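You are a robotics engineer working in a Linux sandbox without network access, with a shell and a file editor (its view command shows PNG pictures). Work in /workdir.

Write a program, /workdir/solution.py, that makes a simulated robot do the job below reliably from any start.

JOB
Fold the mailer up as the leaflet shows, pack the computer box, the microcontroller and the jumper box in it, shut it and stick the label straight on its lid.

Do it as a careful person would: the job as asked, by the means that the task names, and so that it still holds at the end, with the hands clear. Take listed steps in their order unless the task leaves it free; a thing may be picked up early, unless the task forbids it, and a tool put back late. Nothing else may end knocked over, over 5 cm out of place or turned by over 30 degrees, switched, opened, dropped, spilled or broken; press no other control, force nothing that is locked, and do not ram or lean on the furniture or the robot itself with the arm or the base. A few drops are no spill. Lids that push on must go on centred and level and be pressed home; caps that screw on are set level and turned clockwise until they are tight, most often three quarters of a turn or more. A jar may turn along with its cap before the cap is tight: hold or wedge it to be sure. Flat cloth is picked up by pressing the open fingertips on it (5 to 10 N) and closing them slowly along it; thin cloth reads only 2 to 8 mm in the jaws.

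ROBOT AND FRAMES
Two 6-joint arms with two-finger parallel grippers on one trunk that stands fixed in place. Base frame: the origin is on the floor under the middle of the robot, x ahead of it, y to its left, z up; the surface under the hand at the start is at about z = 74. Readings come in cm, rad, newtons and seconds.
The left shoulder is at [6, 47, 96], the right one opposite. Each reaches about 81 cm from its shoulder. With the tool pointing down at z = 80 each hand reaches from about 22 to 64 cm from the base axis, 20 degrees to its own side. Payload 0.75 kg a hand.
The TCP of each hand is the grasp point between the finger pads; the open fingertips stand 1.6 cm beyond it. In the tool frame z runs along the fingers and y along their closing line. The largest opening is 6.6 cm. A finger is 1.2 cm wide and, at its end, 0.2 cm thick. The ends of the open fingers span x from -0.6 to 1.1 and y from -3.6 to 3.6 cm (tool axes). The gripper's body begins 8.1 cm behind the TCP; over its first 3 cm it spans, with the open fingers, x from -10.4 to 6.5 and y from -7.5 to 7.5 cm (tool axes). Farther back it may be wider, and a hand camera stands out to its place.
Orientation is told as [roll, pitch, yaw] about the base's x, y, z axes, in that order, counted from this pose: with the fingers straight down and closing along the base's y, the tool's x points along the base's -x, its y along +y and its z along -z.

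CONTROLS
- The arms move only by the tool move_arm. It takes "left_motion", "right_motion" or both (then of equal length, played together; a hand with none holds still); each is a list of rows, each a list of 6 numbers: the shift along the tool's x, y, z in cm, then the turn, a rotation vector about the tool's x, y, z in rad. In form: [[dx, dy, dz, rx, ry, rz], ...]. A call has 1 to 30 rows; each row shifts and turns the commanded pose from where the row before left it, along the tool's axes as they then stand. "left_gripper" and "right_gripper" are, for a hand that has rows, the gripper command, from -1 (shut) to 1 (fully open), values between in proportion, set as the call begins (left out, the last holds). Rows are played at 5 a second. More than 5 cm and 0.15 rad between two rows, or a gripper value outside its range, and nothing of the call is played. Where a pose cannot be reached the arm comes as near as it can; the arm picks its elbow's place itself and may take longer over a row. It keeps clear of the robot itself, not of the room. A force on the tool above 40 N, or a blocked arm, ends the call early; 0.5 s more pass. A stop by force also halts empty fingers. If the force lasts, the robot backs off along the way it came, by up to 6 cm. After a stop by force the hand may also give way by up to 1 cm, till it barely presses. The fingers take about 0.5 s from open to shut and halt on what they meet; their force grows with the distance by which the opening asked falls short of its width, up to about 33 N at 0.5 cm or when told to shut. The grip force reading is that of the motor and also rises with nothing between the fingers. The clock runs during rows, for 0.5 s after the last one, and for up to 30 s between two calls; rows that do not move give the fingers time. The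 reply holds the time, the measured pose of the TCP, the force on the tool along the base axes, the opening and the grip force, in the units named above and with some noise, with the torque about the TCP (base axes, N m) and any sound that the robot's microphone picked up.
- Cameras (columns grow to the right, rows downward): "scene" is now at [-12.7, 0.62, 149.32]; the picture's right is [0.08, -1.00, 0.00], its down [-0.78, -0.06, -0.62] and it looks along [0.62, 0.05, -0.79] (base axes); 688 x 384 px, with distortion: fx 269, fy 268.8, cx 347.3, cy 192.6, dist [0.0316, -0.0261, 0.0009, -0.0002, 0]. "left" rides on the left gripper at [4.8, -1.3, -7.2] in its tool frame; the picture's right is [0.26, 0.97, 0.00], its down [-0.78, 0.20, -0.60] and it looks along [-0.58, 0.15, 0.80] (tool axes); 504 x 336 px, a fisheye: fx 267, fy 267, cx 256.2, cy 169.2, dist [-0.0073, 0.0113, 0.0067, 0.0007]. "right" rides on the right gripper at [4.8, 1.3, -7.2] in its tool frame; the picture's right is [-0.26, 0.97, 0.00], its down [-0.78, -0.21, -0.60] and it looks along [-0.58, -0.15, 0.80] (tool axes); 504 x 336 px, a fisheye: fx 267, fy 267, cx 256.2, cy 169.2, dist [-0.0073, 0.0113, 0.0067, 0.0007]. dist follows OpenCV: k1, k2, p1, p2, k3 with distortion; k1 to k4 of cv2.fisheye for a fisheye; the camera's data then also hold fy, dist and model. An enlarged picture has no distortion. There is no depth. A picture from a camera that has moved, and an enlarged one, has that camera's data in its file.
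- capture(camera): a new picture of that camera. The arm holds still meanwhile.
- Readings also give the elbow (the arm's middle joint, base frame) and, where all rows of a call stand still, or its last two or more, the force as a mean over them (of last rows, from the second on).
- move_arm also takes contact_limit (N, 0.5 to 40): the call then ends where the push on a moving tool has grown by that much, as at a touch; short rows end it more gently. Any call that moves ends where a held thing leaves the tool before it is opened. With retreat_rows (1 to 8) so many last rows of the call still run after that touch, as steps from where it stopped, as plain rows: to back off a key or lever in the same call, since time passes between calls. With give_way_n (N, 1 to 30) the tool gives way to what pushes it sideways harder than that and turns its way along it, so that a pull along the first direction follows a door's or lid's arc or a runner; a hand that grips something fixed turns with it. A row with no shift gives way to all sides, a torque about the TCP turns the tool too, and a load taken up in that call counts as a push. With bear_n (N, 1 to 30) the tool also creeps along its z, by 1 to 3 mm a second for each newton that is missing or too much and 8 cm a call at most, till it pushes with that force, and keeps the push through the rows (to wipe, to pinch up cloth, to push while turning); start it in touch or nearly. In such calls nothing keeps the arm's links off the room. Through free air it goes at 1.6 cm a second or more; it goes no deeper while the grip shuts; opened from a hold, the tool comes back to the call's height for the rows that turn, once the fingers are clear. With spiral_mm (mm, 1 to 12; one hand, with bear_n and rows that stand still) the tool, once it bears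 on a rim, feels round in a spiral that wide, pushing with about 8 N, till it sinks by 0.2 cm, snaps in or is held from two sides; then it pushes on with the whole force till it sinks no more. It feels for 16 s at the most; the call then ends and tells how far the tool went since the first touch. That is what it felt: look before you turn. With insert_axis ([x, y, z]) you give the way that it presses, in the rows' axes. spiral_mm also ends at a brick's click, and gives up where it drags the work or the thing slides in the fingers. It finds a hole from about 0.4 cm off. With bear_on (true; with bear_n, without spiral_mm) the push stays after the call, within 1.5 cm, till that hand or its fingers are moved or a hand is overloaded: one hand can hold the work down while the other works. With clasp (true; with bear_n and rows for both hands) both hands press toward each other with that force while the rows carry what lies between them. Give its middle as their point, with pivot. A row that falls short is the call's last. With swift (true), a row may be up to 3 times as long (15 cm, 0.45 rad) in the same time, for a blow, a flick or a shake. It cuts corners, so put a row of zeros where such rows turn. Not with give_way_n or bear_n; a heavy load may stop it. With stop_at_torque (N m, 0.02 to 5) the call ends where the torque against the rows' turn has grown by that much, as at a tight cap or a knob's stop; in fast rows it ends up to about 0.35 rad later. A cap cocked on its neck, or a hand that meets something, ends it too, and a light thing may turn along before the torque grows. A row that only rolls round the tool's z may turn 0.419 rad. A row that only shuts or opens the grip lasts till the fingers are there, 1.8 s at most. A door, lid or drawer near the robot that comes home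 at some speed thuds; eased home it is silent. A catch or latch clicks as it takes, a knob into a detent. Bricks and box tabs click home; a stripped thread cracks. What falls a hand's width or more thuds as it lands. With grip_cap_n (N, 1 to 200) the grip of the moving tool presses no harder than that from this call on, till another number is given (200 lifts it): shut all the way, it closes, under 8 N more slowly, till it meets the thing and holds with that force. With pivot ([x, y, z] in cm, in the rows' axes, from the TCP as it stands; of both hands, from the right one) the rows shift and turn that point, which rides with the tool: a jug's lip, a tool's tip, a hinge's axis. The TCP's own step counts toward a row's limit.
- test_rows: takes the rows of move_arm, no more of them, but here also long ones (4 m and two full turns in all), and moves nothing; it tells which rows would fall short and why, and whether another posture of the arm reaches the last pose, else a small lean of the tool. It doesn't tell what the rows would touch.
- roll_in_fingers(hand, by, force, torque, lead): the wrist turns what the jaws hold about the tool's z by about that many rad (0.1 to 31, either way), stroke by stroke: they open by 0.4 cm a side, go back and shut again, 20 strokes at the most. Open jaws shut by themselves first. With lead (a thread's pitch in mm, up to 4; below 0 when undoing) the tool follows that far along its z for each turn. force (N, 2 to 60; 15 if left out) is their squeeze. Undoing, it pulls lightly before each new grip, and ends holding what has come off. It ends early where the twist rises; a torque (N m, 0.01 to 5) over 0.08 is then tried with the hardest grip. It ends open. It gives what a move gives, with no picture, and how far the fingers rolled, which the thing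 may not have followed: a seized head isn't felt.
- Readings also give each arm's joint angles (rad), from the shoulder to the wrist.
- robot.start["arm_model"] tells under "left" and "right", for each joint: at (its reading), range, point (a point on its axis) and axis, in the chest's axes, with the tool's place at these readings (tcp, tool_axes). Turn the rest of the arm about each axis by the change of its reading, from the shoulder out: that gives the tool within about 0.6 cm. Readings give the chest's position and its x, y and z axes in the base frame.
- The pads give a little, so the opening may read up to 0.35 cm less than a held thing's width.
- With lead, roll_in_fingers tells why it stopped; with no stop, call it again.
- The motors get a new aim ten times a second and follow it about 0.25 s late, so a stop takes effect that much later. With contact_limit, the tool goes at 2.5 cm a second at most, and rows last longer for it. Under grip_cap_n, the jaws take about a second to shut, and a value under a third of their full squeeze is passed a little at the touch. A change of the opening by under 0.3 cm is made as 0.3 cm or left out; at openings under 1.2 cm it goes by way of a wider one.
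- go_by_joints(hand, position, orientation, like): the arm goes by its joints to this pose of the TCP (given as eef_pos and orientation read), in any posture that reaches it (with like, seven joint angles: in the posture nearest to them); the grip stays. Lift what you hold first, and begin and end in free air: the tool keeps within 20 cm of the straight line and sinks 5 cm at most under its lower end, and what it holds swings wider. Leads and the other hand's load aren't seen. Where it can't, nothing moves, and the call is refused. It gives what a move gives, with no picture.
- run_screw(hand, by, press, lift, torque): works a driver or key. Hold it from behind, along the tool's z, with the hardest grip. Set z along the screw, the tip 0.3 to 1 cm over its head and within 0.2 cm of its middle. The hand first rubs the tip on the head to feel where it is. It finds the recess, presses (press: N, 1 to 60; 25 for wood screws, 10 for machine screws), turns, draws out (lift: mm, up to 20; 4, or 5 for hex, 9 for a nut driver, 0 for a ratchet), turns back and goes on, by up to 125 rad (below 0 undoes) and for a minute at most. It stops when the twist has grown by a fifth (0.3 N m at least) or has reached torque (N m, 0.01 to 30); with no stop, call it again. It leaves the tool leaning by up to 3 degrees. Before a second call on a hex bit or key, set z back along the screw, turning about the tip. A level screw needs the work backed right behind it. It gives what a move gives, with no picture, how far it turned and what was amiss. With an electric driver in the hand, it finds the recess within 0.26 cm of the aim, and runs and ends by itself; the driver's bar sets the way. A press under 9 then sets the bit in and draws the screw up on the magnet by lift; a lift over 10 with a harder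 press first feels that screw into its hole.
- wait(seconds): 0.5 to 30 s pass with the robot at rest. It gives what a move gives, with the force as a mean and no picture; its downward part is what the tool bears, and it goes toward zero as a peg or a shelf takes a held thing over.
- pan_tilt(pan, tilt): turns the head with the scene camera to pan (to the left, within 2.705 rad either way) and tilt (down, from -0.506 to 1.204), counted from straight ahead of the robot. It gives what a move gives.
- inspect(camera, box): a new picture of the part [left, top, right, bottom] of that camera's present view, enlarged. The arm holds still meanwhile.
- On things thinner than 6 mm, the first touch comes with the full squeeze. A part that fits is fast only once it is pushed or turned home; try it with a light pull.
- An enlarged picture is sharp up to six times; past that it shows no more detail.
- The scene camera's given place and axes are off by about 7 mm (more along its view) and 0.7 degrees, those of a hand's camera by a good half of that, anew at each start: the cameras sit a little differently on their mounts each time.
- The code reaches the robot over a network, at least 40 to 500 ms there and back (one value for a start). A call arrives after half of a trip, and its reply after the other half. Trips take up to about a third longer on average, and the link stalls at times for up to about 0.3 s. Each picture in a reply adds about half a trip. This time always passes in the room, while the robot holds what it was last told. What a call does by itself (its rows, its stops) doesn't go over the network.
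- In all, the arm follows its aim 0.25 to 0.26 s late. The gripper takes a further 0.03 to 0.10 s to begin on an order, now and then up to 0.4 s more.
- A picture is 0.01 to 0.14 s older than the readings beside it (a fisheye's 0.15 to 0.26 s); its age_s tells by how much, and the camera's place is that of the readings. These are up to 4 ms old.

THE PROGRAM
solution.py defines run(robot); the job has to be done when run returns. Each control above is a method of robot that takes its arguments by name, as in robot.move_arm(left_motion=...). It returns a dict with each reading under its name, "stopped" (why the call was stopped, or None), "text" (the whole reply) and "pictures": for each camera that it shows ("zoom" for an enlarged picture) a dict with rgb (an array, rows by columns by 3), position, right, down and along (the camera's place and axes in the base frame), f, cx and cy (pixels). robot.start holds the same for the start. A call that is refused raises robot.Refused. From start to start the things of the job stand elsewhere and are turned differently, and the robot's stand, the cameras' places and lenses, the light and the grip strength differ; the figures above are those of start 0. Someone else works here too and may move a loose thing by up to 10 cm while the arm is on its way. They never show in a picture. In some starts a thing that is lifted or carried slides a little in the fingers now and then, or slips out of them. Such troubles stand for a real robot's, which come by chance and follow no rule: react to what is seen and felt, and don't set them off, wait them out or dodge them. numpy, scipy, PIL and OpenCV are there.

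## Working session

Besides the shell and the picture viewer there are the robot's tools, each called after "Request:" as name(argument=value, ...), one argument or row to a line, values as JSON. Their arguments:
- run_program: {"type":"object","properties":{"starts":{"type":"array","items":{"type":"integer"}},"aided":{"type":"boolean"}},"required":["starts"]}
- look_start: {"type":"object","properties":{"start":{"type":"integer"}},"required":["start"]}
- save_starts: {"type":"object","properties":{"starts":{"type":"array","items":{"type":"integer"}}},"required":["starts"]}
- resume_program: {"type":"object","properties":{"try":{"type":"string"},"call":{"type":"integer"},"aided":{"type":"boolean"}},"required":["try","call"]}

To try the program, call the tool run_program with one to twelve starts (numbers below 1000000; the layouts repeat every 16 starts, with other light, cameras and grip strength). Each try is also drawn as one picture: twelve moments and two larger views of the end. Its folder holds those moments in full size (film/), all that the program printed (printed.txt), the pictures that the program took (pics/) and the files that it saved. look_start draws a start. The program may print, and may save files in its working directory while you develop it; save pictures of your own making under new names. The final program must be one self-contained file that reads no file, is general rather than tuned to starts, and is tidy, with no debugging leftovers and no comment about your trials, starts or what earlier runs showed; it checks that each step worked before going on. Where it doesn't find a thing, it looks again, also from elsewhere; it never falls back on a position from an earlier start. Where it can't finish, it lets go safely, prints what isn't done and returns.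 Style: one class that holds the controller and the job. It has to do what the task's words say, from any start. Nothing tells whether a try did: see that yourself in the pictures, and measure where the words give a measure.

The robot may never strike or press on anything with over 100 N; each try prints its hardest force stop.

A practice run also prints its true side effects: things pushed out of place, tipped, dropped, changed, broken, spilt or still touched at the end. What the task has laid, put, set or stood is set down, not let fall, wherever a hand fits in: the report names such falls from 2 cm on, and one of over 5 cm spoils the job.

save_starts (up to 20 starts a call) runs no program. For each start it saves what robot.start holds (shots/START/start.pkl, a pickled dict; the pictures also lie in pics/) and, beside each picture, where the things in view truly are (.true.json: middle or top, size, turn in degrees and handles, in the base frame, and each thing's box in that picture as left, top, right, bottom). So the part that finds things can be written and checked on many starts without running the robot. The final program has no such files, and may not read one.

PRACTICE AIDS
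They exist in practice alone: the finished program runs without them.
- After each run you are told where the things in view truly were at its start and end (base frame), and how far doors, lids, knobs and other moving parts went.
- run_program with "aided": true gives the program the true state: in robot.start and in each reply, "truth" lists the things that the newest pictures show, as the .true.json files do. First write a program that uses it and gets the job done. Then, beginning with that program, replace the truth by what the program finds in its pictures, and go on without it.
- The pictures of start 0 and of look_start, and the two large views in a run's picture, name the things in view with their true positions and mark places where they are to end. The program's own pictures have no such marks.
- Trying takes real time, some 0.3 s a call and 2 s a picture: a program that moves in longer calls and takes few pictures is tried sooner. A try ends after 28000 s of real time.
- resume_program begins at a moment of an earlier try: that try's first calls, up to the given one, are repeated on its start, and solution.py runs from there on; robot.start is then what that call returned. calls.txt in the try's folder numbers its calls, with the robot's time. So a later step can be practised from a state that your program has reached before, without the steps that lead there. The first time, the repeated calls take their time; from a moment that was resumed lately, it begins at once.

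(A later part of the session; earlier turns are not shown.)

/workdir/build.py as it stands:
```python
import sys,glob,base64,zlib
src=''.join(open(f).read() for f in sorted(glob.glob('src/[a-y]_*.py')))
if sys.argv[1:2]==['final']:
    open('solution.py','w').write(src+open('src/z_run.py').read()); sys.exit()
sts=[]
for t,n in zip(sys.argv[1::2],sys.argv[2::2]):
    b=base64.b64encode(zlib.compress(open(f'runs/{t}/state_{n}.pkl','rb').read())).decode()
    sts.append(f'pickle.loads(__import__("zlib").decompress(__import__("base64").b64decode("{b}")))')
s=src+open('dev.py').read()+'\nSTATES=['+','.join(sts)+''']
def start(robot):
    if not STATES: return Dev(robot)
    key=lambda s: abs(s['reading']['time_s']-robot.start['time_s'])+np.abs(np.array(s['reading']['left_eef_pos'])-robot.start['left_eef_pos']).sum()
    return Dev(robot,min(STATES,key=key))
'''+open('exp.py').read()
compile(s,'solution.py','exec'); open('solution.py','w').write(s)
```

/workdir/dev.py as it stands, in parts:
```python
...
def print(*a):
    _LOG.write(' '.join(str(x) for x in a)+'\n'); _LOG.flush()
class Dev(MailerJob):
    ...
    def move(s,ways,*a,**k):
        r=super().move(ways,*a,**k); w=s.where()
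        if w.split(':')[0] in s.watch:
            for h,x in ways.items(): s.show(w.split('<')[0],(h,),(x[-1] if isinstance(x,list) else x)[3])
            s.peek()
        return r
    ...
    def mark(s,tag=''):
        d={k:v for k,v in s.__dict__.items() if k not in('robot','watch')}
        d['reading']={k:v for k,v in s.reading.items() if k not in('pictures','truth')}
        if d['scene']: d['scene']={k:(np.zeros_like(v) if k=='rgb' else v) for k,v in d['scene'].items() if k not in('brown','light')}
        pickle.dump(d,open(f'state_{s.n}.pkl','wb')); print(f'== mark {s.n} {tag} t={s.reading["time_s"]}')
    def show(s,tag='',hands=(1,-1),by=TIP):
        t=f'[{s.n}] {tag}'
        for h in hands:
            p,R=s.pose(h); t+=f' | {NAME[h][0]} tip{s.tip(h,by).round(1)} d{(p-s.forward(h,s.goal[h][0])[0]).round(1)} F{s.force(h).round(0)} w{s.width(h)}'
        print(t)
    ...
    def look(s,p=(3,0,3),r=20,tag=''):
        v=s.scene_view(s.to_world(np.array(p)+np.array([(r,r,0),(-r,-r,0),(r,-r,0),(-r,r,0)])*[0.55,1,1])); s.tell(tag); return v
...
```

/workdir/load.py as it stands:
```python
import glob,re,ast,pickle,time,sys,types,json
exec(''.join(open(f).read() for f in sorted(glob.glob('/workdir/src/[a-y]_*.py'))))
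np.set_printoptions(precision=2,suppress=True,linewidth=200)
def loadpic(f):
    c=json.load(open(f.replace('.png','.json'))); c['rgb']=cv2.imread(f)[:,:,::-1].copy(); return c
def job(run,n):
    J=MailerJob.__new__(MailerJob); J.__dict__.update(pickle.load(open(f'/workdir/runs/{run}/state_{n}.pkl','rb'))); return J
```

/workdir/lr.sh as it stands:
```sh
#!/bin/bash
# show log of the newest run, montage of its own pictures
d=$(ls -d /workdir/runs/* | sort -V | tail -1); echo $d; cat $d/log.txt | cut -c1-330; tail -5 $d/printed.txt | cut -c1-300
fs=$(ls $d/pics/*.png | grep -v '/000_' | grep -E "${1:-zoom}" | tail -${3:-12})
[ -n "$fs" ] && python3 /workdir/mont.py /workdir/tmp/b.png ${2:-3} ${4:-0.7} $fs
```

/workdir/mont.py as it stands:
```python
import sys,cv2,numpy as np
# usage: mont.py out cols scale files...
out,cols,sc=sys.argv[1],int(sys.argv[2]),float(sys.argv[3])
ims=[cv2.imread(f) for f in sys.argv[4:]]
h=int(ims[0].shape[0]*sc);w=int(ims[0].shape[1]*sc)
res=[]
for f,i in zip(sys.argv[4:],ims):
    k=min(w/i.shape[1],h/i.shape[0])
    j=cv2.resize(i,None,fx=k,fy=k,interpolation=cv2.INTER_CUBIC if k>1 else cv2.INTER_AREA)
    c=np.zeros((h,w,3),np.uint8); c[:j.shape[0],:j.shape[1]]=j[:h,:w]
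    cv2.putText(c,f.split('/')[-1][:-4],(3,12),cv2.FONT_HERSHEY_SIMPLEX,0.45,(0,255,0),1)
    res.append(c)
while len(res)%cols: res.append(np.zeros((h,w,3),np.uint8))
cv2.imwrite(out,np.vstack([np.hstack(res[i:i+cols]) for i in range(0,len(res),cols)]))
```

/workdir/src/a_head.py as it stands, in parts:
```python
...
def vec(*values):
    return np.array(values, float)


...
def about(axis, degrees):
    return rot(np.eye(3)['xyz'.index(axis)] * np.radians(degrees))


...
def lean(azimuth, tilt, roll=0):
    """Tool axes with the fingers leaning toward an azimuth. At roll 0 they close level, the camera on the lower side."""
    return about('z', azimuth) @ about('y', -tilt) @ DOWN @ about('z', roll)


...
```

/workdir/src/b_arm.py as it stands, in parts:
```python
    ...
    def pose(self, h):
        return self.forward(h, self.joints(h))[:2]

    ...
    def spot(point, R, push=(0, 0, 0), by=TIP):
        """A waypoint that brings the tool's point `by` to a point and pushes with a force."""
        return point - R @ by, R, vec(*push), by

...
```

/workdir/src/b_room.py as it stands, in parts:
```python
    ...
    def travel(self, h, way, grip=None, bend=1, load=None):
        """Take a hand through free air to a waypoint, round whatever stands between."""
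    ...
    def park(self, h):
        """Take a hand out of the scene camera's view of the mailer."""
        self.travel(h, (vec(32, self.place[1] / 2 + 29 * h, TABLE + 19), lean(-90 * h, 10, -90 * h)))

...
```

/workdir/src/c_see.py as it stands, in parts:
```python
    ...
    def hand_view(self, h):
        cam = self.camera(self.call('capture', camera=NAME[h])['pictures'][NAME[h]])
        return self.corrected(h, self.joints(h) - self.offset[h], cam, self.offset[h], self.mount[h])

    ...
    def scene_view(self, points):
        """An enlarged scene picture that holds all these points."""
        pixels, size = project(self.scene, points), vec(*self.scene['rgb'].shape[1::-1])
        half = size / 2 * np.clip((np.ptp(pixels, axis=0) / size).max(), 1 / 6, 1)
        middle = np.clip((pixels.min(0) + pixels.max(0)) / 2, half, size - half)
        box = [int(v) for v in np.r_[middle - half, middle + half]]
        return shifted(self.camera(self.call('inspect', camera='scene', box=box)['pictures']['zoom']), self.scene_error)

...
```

View /workdir/tmp/b.png

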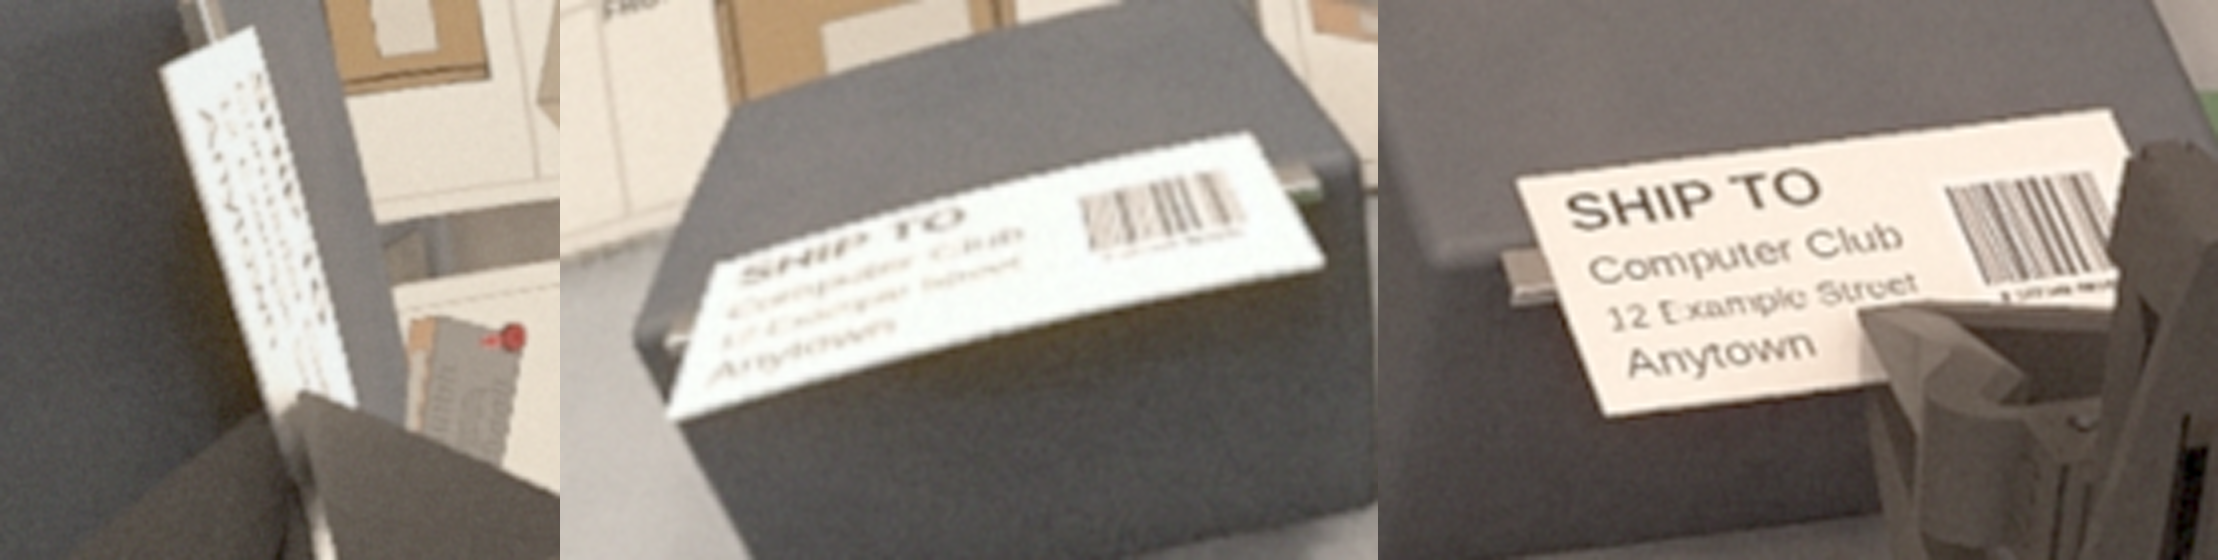

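```bash
cd /workdir && cat > exp.py <<'E'
@guarded
def run(c):
    def where():
        a=c.T['label']; return vec(*a['centre']),about('z',a['yaw']+90)
    c.park(1); c.look((12,-20,7),12); d0=None
    def rel():
        c.scene_view(c.pose(-1)[0]+np.array([(9,9,0),(-5,-9,0)])); a=c.T['label']; f=c.T['label feeder']
        d=about('z',-f['yaw'])@(vec(*a['centre'])-f['centre']); print('    ',d,a['yaw'],a['tilt'],a['foot_top_z'],a['size'],f['centre'],f['tilt'])
        return abs(np.linalg.norm(d)-7.2)>0.3 or a['size'][2]>0.1 or abs(a['tilt']-f['tilt'])>3
    for side,trials in ((0,[(0,0,0),(-4,0,0),(-8,0,0),(-8,0,-4),(-13,0,-4),(0,0,4),(0,0,-6)]),(-3.7,[(0,0,3),(0,0,6),'roll',(-6,0,0),(0,0,-6),(0,6,0)])):
        L,turn=where()
        def at(side,ahead=0,up=0,push=(0,0,0),roll=0):
            return c.spot(L+turn@vec(ahead-0.6,side,up),turn@about('x',roll)@lean(0,85,90),turn@vec(*push),vec(.35,0,1.5))
        c.travel(-1,at(side,-4,1.5),2.0); c.move({-1:[at(side,-2),at(side)]},speed=4,rest=1)
        c.move({-1:at(side)},rest=4,grip={-1:0},grip_cap_n=200); c.show('pinch',(-1,)); done=rel()
        for t in trials:
            if done: break
            c.move({-1:at(side,up=0.3,roll=-20) if t=='roll' else at(side,push=t)},rest=5,turn=0.3); c.show(str(t),(-1,)); done=rel()
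            if not done: L,turn=where(); c.move({-1:at(side)})
        if done:
            for a,u in ((-1,0.3),(-2,1),(-3,5)):
                c.move({-1:at(side,a,u)},speed=3,rest=1); c.show('off',(-1,)); rel()
            c.hand_view(-1); c.mark('off'); return
        c.move({-1:at(side)},grip={-1:2.0},rest=2); c.move({-1:at(side,-4)}); rel()
E
python3 build.py 069_start3 442
```

```text
(no output)
```

Request:
resume_program(
  try="069_start3",
  call=442,
  aided=true,
)

```text
start 3: the program ran to its end; ended at 830 s after 55 calls; force stops 1, the hardest at 40 N; side effects: parcel label is still touched; picture: runs/071_start3/film.png
truly, at the start (base frame, cm): mailer middle [34.5, -0.3, 74.1], turned -94.0 degrees; computer box middle [49.2, 21.6, 74.8], turned -86.0 degrees; mailer inside top [34.9, -0.3, 74.3], turned -94.0 degrees; microcontroller middle [29.3, -25.9, 74.8], turned 1.0 degrees; jumper box middle [62.8, 24.2, 74.8], turned -38.0 degrees; label middle [47.9, -23.3, 81.6], turned -80.0 degrees; mailer left wall top middle [35.7, 15.2, 74.1], turned to 0.0 degrees (shut 90.0, open 0.0); mailer left outer wall middle [35.4, 11.7, 74.1], turned to -0.0 degrees (shut 90.0, open 0.0); mailer left inner wall middle [35.9, 18.6, 74.1], turned to 0.0 degrees (shut 90.0, open 0.0); mailer left back ear middle [44.0, 10.0, 74.1], turned to 0.0 degrees (shut 90.0, open 0.0); mailer left front ear middle [26.7, 11.4, 74.1], turned to -0.0 degrees (shut 90.0, open 0.0); mailer right inner wall middle [33.1, -19.1, 74.1], turned to 0.0 degrees (shut 90.0, open 0.0); mailer right wall top middle [33.4, -15.7, 74.1], turned to 0.0 degrees (shut 90.0, open 0.0); mailer right outer wall middle [33.6, -12.2, 74.1], turned to -0.0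 degrees (shut 90.0, open 0.0); mailer left lid wing middle [52.7, 8.4, 74.1], turned to 0.0 degrees (shut 90.0, open 0.0); mailer back wall middle [43.3, -0.9, 74.1], turned to -0.0 degrees (shut 90.0, open 0.0)
truly, at the end (base frame, cm): label middle [47.6, -24.0, 86.9], turned -75.0 degrees; scorched cell middle [52.0, -35.1, 75.9], turned -90.0 degrees; label feeder middle [55.2, -22.0, 77.7], turned -77.0 degrees; red thumb nut middle [42.5, -42.8, 79.3], turned -90.0 degrees; cell middle [52.0, -40.1, 75.9], turned -90.0 degrees; white frame sheet middle [38.5, 37.0, 75.4], turned -92.0 degrees; battery case lid middle [42.5, -49.0, 79.7], turned -90.0 degrees; mailer right wall top middle [38.9, -7.8, 80.4], turned to 93.5 degrees (shut 90.0, open 0.0); mailer right outer wall middle [38.9, -8.2, 77.3], turned to 89.6 degrees (shut 90.0, open 0.0); battery case middle [42.5, -49.0, 77.2], turned -90.0 degrees; sheet rest middle [44.0, 37.0, 74.6], turned -90.0 degrees; mailer right inner wall middle [39.0, -7.4, 77.3], turned to 85.8 degrees (shut 90.0, open 0.0); green kit board middle [42.5, -49.0, 74.8], turned -90.0 degrees; mailer left wall top middle [41.7, 9.0, 80.4], turned to 91.5 degrees (shut 90.0, open 0.0); brown spacer sheet middle [49.5, 37.0, 75.4], turned -91.0 degrees; brass thumb nut middle [33.5, 49.2, 75.4], turned 90.0 degrees
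truly, parts that move: mailer left wall top turns from 90 (shut) to 0 (open) degrees: 0 at the start, 0 to 91.5 on the way, 91.5 at the end; mailer left outer wall turns from 90 (shut) to 0 (open) degrees: -0 at the start, -0 to 89.6 on the way, 89.6 at the end; mailer left inner wall turns from 90 (shut) to 0 (open) degrees: 0 at the start, 0 to 0 on the way, 0 at the end; mailer left back ear turns from 90 (shut) to 0 (open) degrees: 0 at the start, 0 to 0 on the way, 0 at the end; mailer left front ear turns from 90 (shut) to 0 (open) degrees: -0 at the start, -0 to -0 on the way, -0 at the end; mailer right inner wall turns from 90 (shut) to 0 (open) degrees: 0 at the start, 0 to 85.8 on the way, 85.8 at the end; mailer right wall top turns from 90 (shut) to 0 (open) degrees: 0 at the start, 0 to 93.5 on the way, 93.5 at the end; mailer right outer wall turns from 90 (shut) to 0 (open) degrees: -0 at the start, -0 to 89.6 on the way, 89.6 at the end
```

```bash
cd /workdir && ./lr.sh 'zoom|right' 4 12 0.55
```

```text
/workdir/runs/071_start3
       M [40.3, 0.6] -10.0  {}
[449] pinch | r tip[ 10.9 -22.5   7.7] d[-0.3  0.1  0.1] F[-6. -3.  5.] w0.04
     [ 0.04 -6.1   3.9 ] -81.0 0 [81.5, 81.6] [8.8, 4.4, 0.0] [53.9, -22.2, 77.7] 0
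[451] (0, 0, 0) | r tip[ 10.9 -22.5   7.6] d[-0.3  0.   0. ] F[-6. -3.  5.] w0.04
     [ 0.04 -6.1   3.9 ] -81.0 0 [81.5, 81.6] [8.8, 4.4, 0.0] [53.9, -22.2, 77.7] 0
[454] (-4, 0, 0) | r tip[ 10.9 -22.4   7.7] d[-0.3  0.1  0.1] F[-2. -3.  7.] w0.04
     [ 0.15 -6.1   3.9 ] -81.0 0 [81.5, 81.6] [8.8, 4.4, 0.0] [53.9, -22.2, 77.7] 0
[457] (-8, 0, 0) | r tip[ 10.9 -22.5   7.6] d[-0.3 -0.   0. ] F[ 3. -2.  7.] w0.04
     [ 0.15 -6.1   3.9 ] -81.0 0 [81.5, 81.6] [8.8, 4.4, 0.0] [53.9, -22.2, 77.7] 0
[460] (-8, 0, -4) | r tip[ 10.9 -22.4   7.6] d[-0.3  0.1  0. ] F[ 0. -2. 12.] w0.04
     [ 0.05 -6.08  3.9 ] -81.0 0 [81.5, 81.6] [8.8, 4.4, 0.0] [53.9, -22.2, 77.7] 0
[463] (-13, 0, -4) | r tip[ 10.9 -22.5   7.7] d[-0.3 -0.1  0.1] F[ 9. -0. 10.] w0.04
     [ 0.05 -6.08  3.9 ] -81.0 0 [81.5, 81.6] [8.8, 4.4, 0.0] [53.9, -22.2, 77.7] 0
[466] (0, 0, 4) | r tip[ 10.9 -22.5   7.6] d[-0.3 -0.1  0. ] F[-4. -4. -0.] w0.04
     [ 0.05 -6.08  3.9 ] -81.0 0 [81.5, 81.6] [8.8, 4.4, 0.0] [53.9, -22.2, 77.7] 0
[469] (0, 0, -6) | r tip[ 10.9 -22.5   7.6] d[-0.3 -0.1  0. ] F[-3. -2. 11.] w0.04
     [ 0.05 -6.08  3.9 ] -81.0 0 [81.5, 81.6] [8.8, 4.4, 0.0] [53.9, -22.2, 77.7] 0
     [ 0.05 -6.08  3.9 ] -81.0 0 [81.5, 81.6] [8.8, 4.4, 0.0] [53.9, -22.2, 77.7] 0
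   NOTE 477  ['stopped in row 8 (right hand): the force on the tool passed its limit at 40 N (the readings are from after the stop); the commanded pose is now the measured one']
[478] pinch | r tip[ 11.4 -26.    7.7] d[-1.   0.1  0.1] F[-23.  -8.   9.] w0.0
     [ 0.04 -6.1   3.8 ] -80.0 0 [81.5, 81.6] [8.8, 4.4, 0.0] [54.1, -22.2, 77.7] 0
[480] (0, 0, 3) | r tip[ 11.6 -26.    7.7] d[-0.8 -0.   0.1] F[-17.  -6.   4.] w0.0
     [-0.05 -6.    3.8 ] -79.0 0 [81.6, 81.6] [8.8, 4.4, 0.0] [54.2, -22.3, 77.8] 0
[483] (0, 0, 6) | r tip[ 12.3 -26.1   7.8] d[-0.6  0.   0.2] F[-12.  -5.  -2.] w0.0
     [-0.08 -6.14  3.9 ] -77.0 1 [81.6, 81.7] [8.8, 4.4, 0.0] [54.8, -22.2, 77.8] 1
[486] roll | r tip[ 12.9 -25.8   8.4] d[-0.7  0.3  0.3] F[-13.  -7.  -1.] w0.0
     [-0.06 -6.04  4.3 ] -76.0 0 [81.5, 82.6] [8.8, 4.4, 0.0] [55.2, -22.0, 77.7] 0
[489] (-6, 0, 0) | r tip[ 14.  -25.3   8.7] d[-0.1  0.3  0.7] F[-0. -1.  3.] w0.0
     [-0.13 -5.    4.3 ] -74.0 7 [81.5, 82.6] [8.8, 4.4, 0.0] [55.2, -22.0, 77.7] 0
[491] off | r tip[ 13.2 -25.8   9. ] d[0.1 0.3 0.7] F[ 1.  1. -5.] w0.0
     [ 0.1  -5.77  4.7 ] -75.0 8 [81.8, 83.0] [8.8, 4.4, 0.0] [55.2, -22.0, 77.7] 0
[493] off | r tip[ 12.3 -26.2   9.8] d[0.1 0.3 0.8] F[ 2.  0. -4.] w0.0
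     [ 0.15 -6.91  5.4 ] -75.0 8 [82.5, 83.7] [8.8, 4.4, 0.0] [55.2, -22.0, 77.7] 0
[495] off | r tip[ 11.4 -26.7  13.6] d[0.1 0.2 0.6] F[ 2.  0. -5.] w0.0
     [ 0.24 -7.86  9.2 ] -75.0 9 [86.3, 87.6] [8.8, 4.4, 0.0] [55.2, -22.0, 77.7] 0
== mark 497 off t=829.4
```

View /workdir/tmp/b.png

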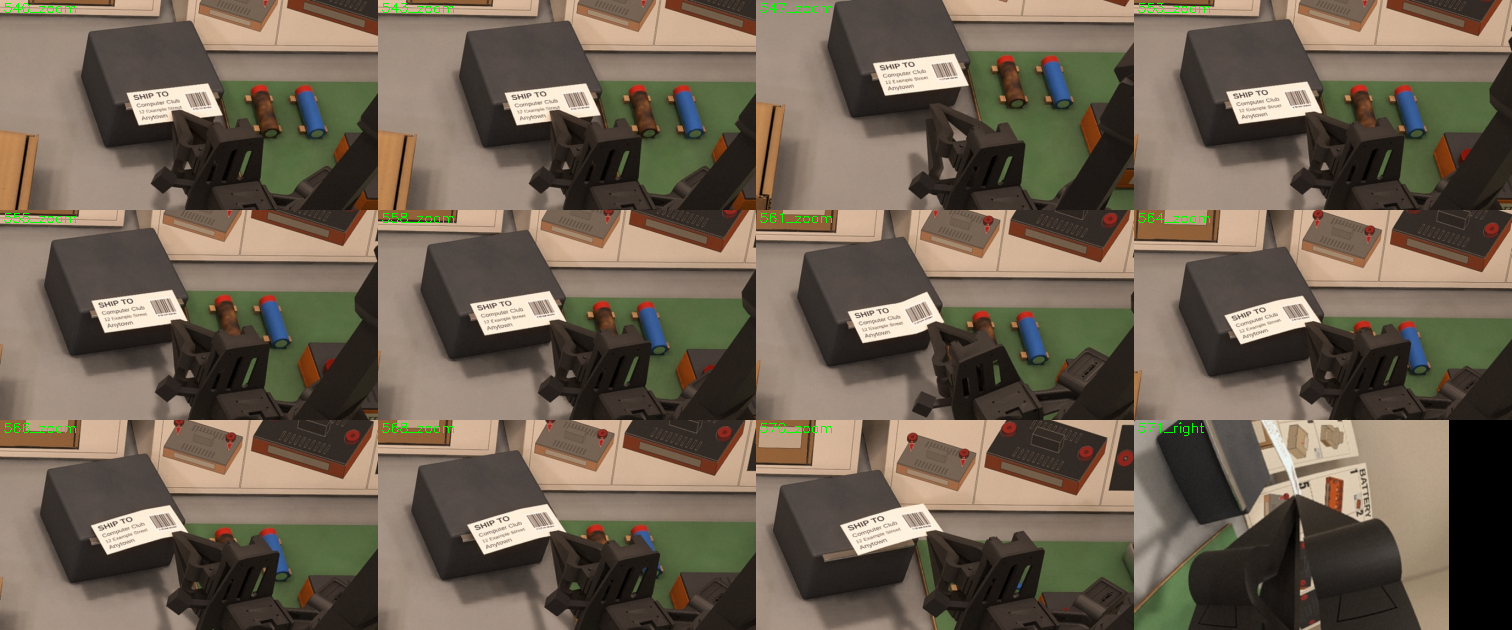

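```bash
cd /workdir
cat t8.py | head -30; python3 - <<'E'
import json,glob,numpy as np
for i in range(16):
    T={}
    for f in sorted(glob.glob(f'/workdir/shots/{i}/pics/*.true.json')):
        t=json.load(open(f))
        for a in (t['things'] if isinstance(t,dict) else t): T[a['name']]=a
    if i==3: print([(k,v['centre'],v['size'],v['yaw'],v['foot_top_z']) for k,v in T.items() if not k.startswith('mailer')])
    print(i,*[(k[:12],T[k]['centre'][:2],T[k]['yaw']) for k in ('label','battery case','green kit board','scorched cell') if k in T])
E
```

```text
from load import *
import pickle
def truth(i):
    t=json.load(open(f'shots/{i}/pics/000_scene.true.json')); t=t['things'] if isinstance(t,dict) else t
    return {a['name']:a for a in t}
def setup(J,i):
    T=truth(i); J.things={}
    for k in ITEMS+['label']:
        if k in T: a=T[k]; J.things[k]=vec(*a['centre'][:2],a['foot_top_z'][0],a['yaw'])
    x,y,z,yaw=J.things['label']; yaw=yaw%180-90; J.things['feeder']=vec(x+6*cosd(yaw),y+6*sind(yaw),TABLE,yaw)
    return T
if __name__=='__main__':
  J=job('062_start3',294); print(J.angles,J.things)
  for i in range(16):
    T=setup(J,i); f=J.things['feeder']; J.place=vec(33.3,np.clip(f[1]+6+19,-4,6),-5); out=[]
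    for k in ITEMS:
        if k not in J.things: out.append(k+' unseen'); continue
        t=time.time(); tg=vec(*J.to_world(SLOTS[k]),J.place[2])
        try:
            h,flip,R=J.plan_carry(k,tg); src=J.things.pop(k)
            cl=J.clearance(h,[J.spot(vec(*tg[:2],tg[2]+up),about('z',tg[3])@R) for up in (.6,8)],SIZES[k][1]+.8,True)
            out.append(f'{k[:4]} {src[[0,1,3]].round(0)} h{h} f{flip} z{R[:,2].round(2)} c{cl:.1f} {time.time()-t:.1f}s')
        except Setback as e: out.append(f'{e} {J.things[k]}')
        J.things[k]=tg
    print(i,*out,sep=' | ')
0 ('label', [41.1, -26.2], -89.0)
1 ('label', [48.8, -32.9], -89.0)
2 ('label', [42.2, -17.6], -82.0)
[('computer box', [49.2, 21.6, 74.8], [8.8, 5.7, 1.7], -86.0, [74.0, 75.7]), ('microcontroller', [29.3, -25.9, 74.8], [6.2, 3.0, 1.6], 1.0, [74.0, 75.6]), ('jumper box', [62.8, 24.2, 74.8], [7.6, 4.0, 1.6], -38.0, [74.0, 75.6]), ('label', [47.9, -23.3, 81.6], [8.8, 4.4, 0.0], -80.0, [81.5, 81.6])]
3 ('label', [47.9, -23.3], -80.0)
4 ('label', [42.7, -17.6], -83.0)
5 ('label', [41.7, -18.4], -89.0)
6 ('label', [48.1, -22.2], -84.0)
7 ('label', [39.8, -16.7], -95.0)
8 ('label', [41.1, -27.3], -85.0) ('scorched cel', [47.0, -40.1], -90.0)
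9 ('label', [47.4, -18.1], -85.0)
10 ('label', [43.7, -17.4], -85.0)
11 ('label', [43.3, -18.3], -84.0)
12 ('label', [43.5, -33.3], -87.0) ('scorched cel', [47.0, -45.1], -90.0)
13 ('label', [48.6, -16.9], -90.0)
14 ('label', [41.2, -11.2], -90.0)
15 ('label', [46.2, -22.4], -81.0)
```

```bash
cd /workdir && python3 mont.py tmp/b.png 4 0.7 $(for i in $(seq 0 15); do echo shots/$i/pics/000_scene.png; done)
```

```text
(no output)
```

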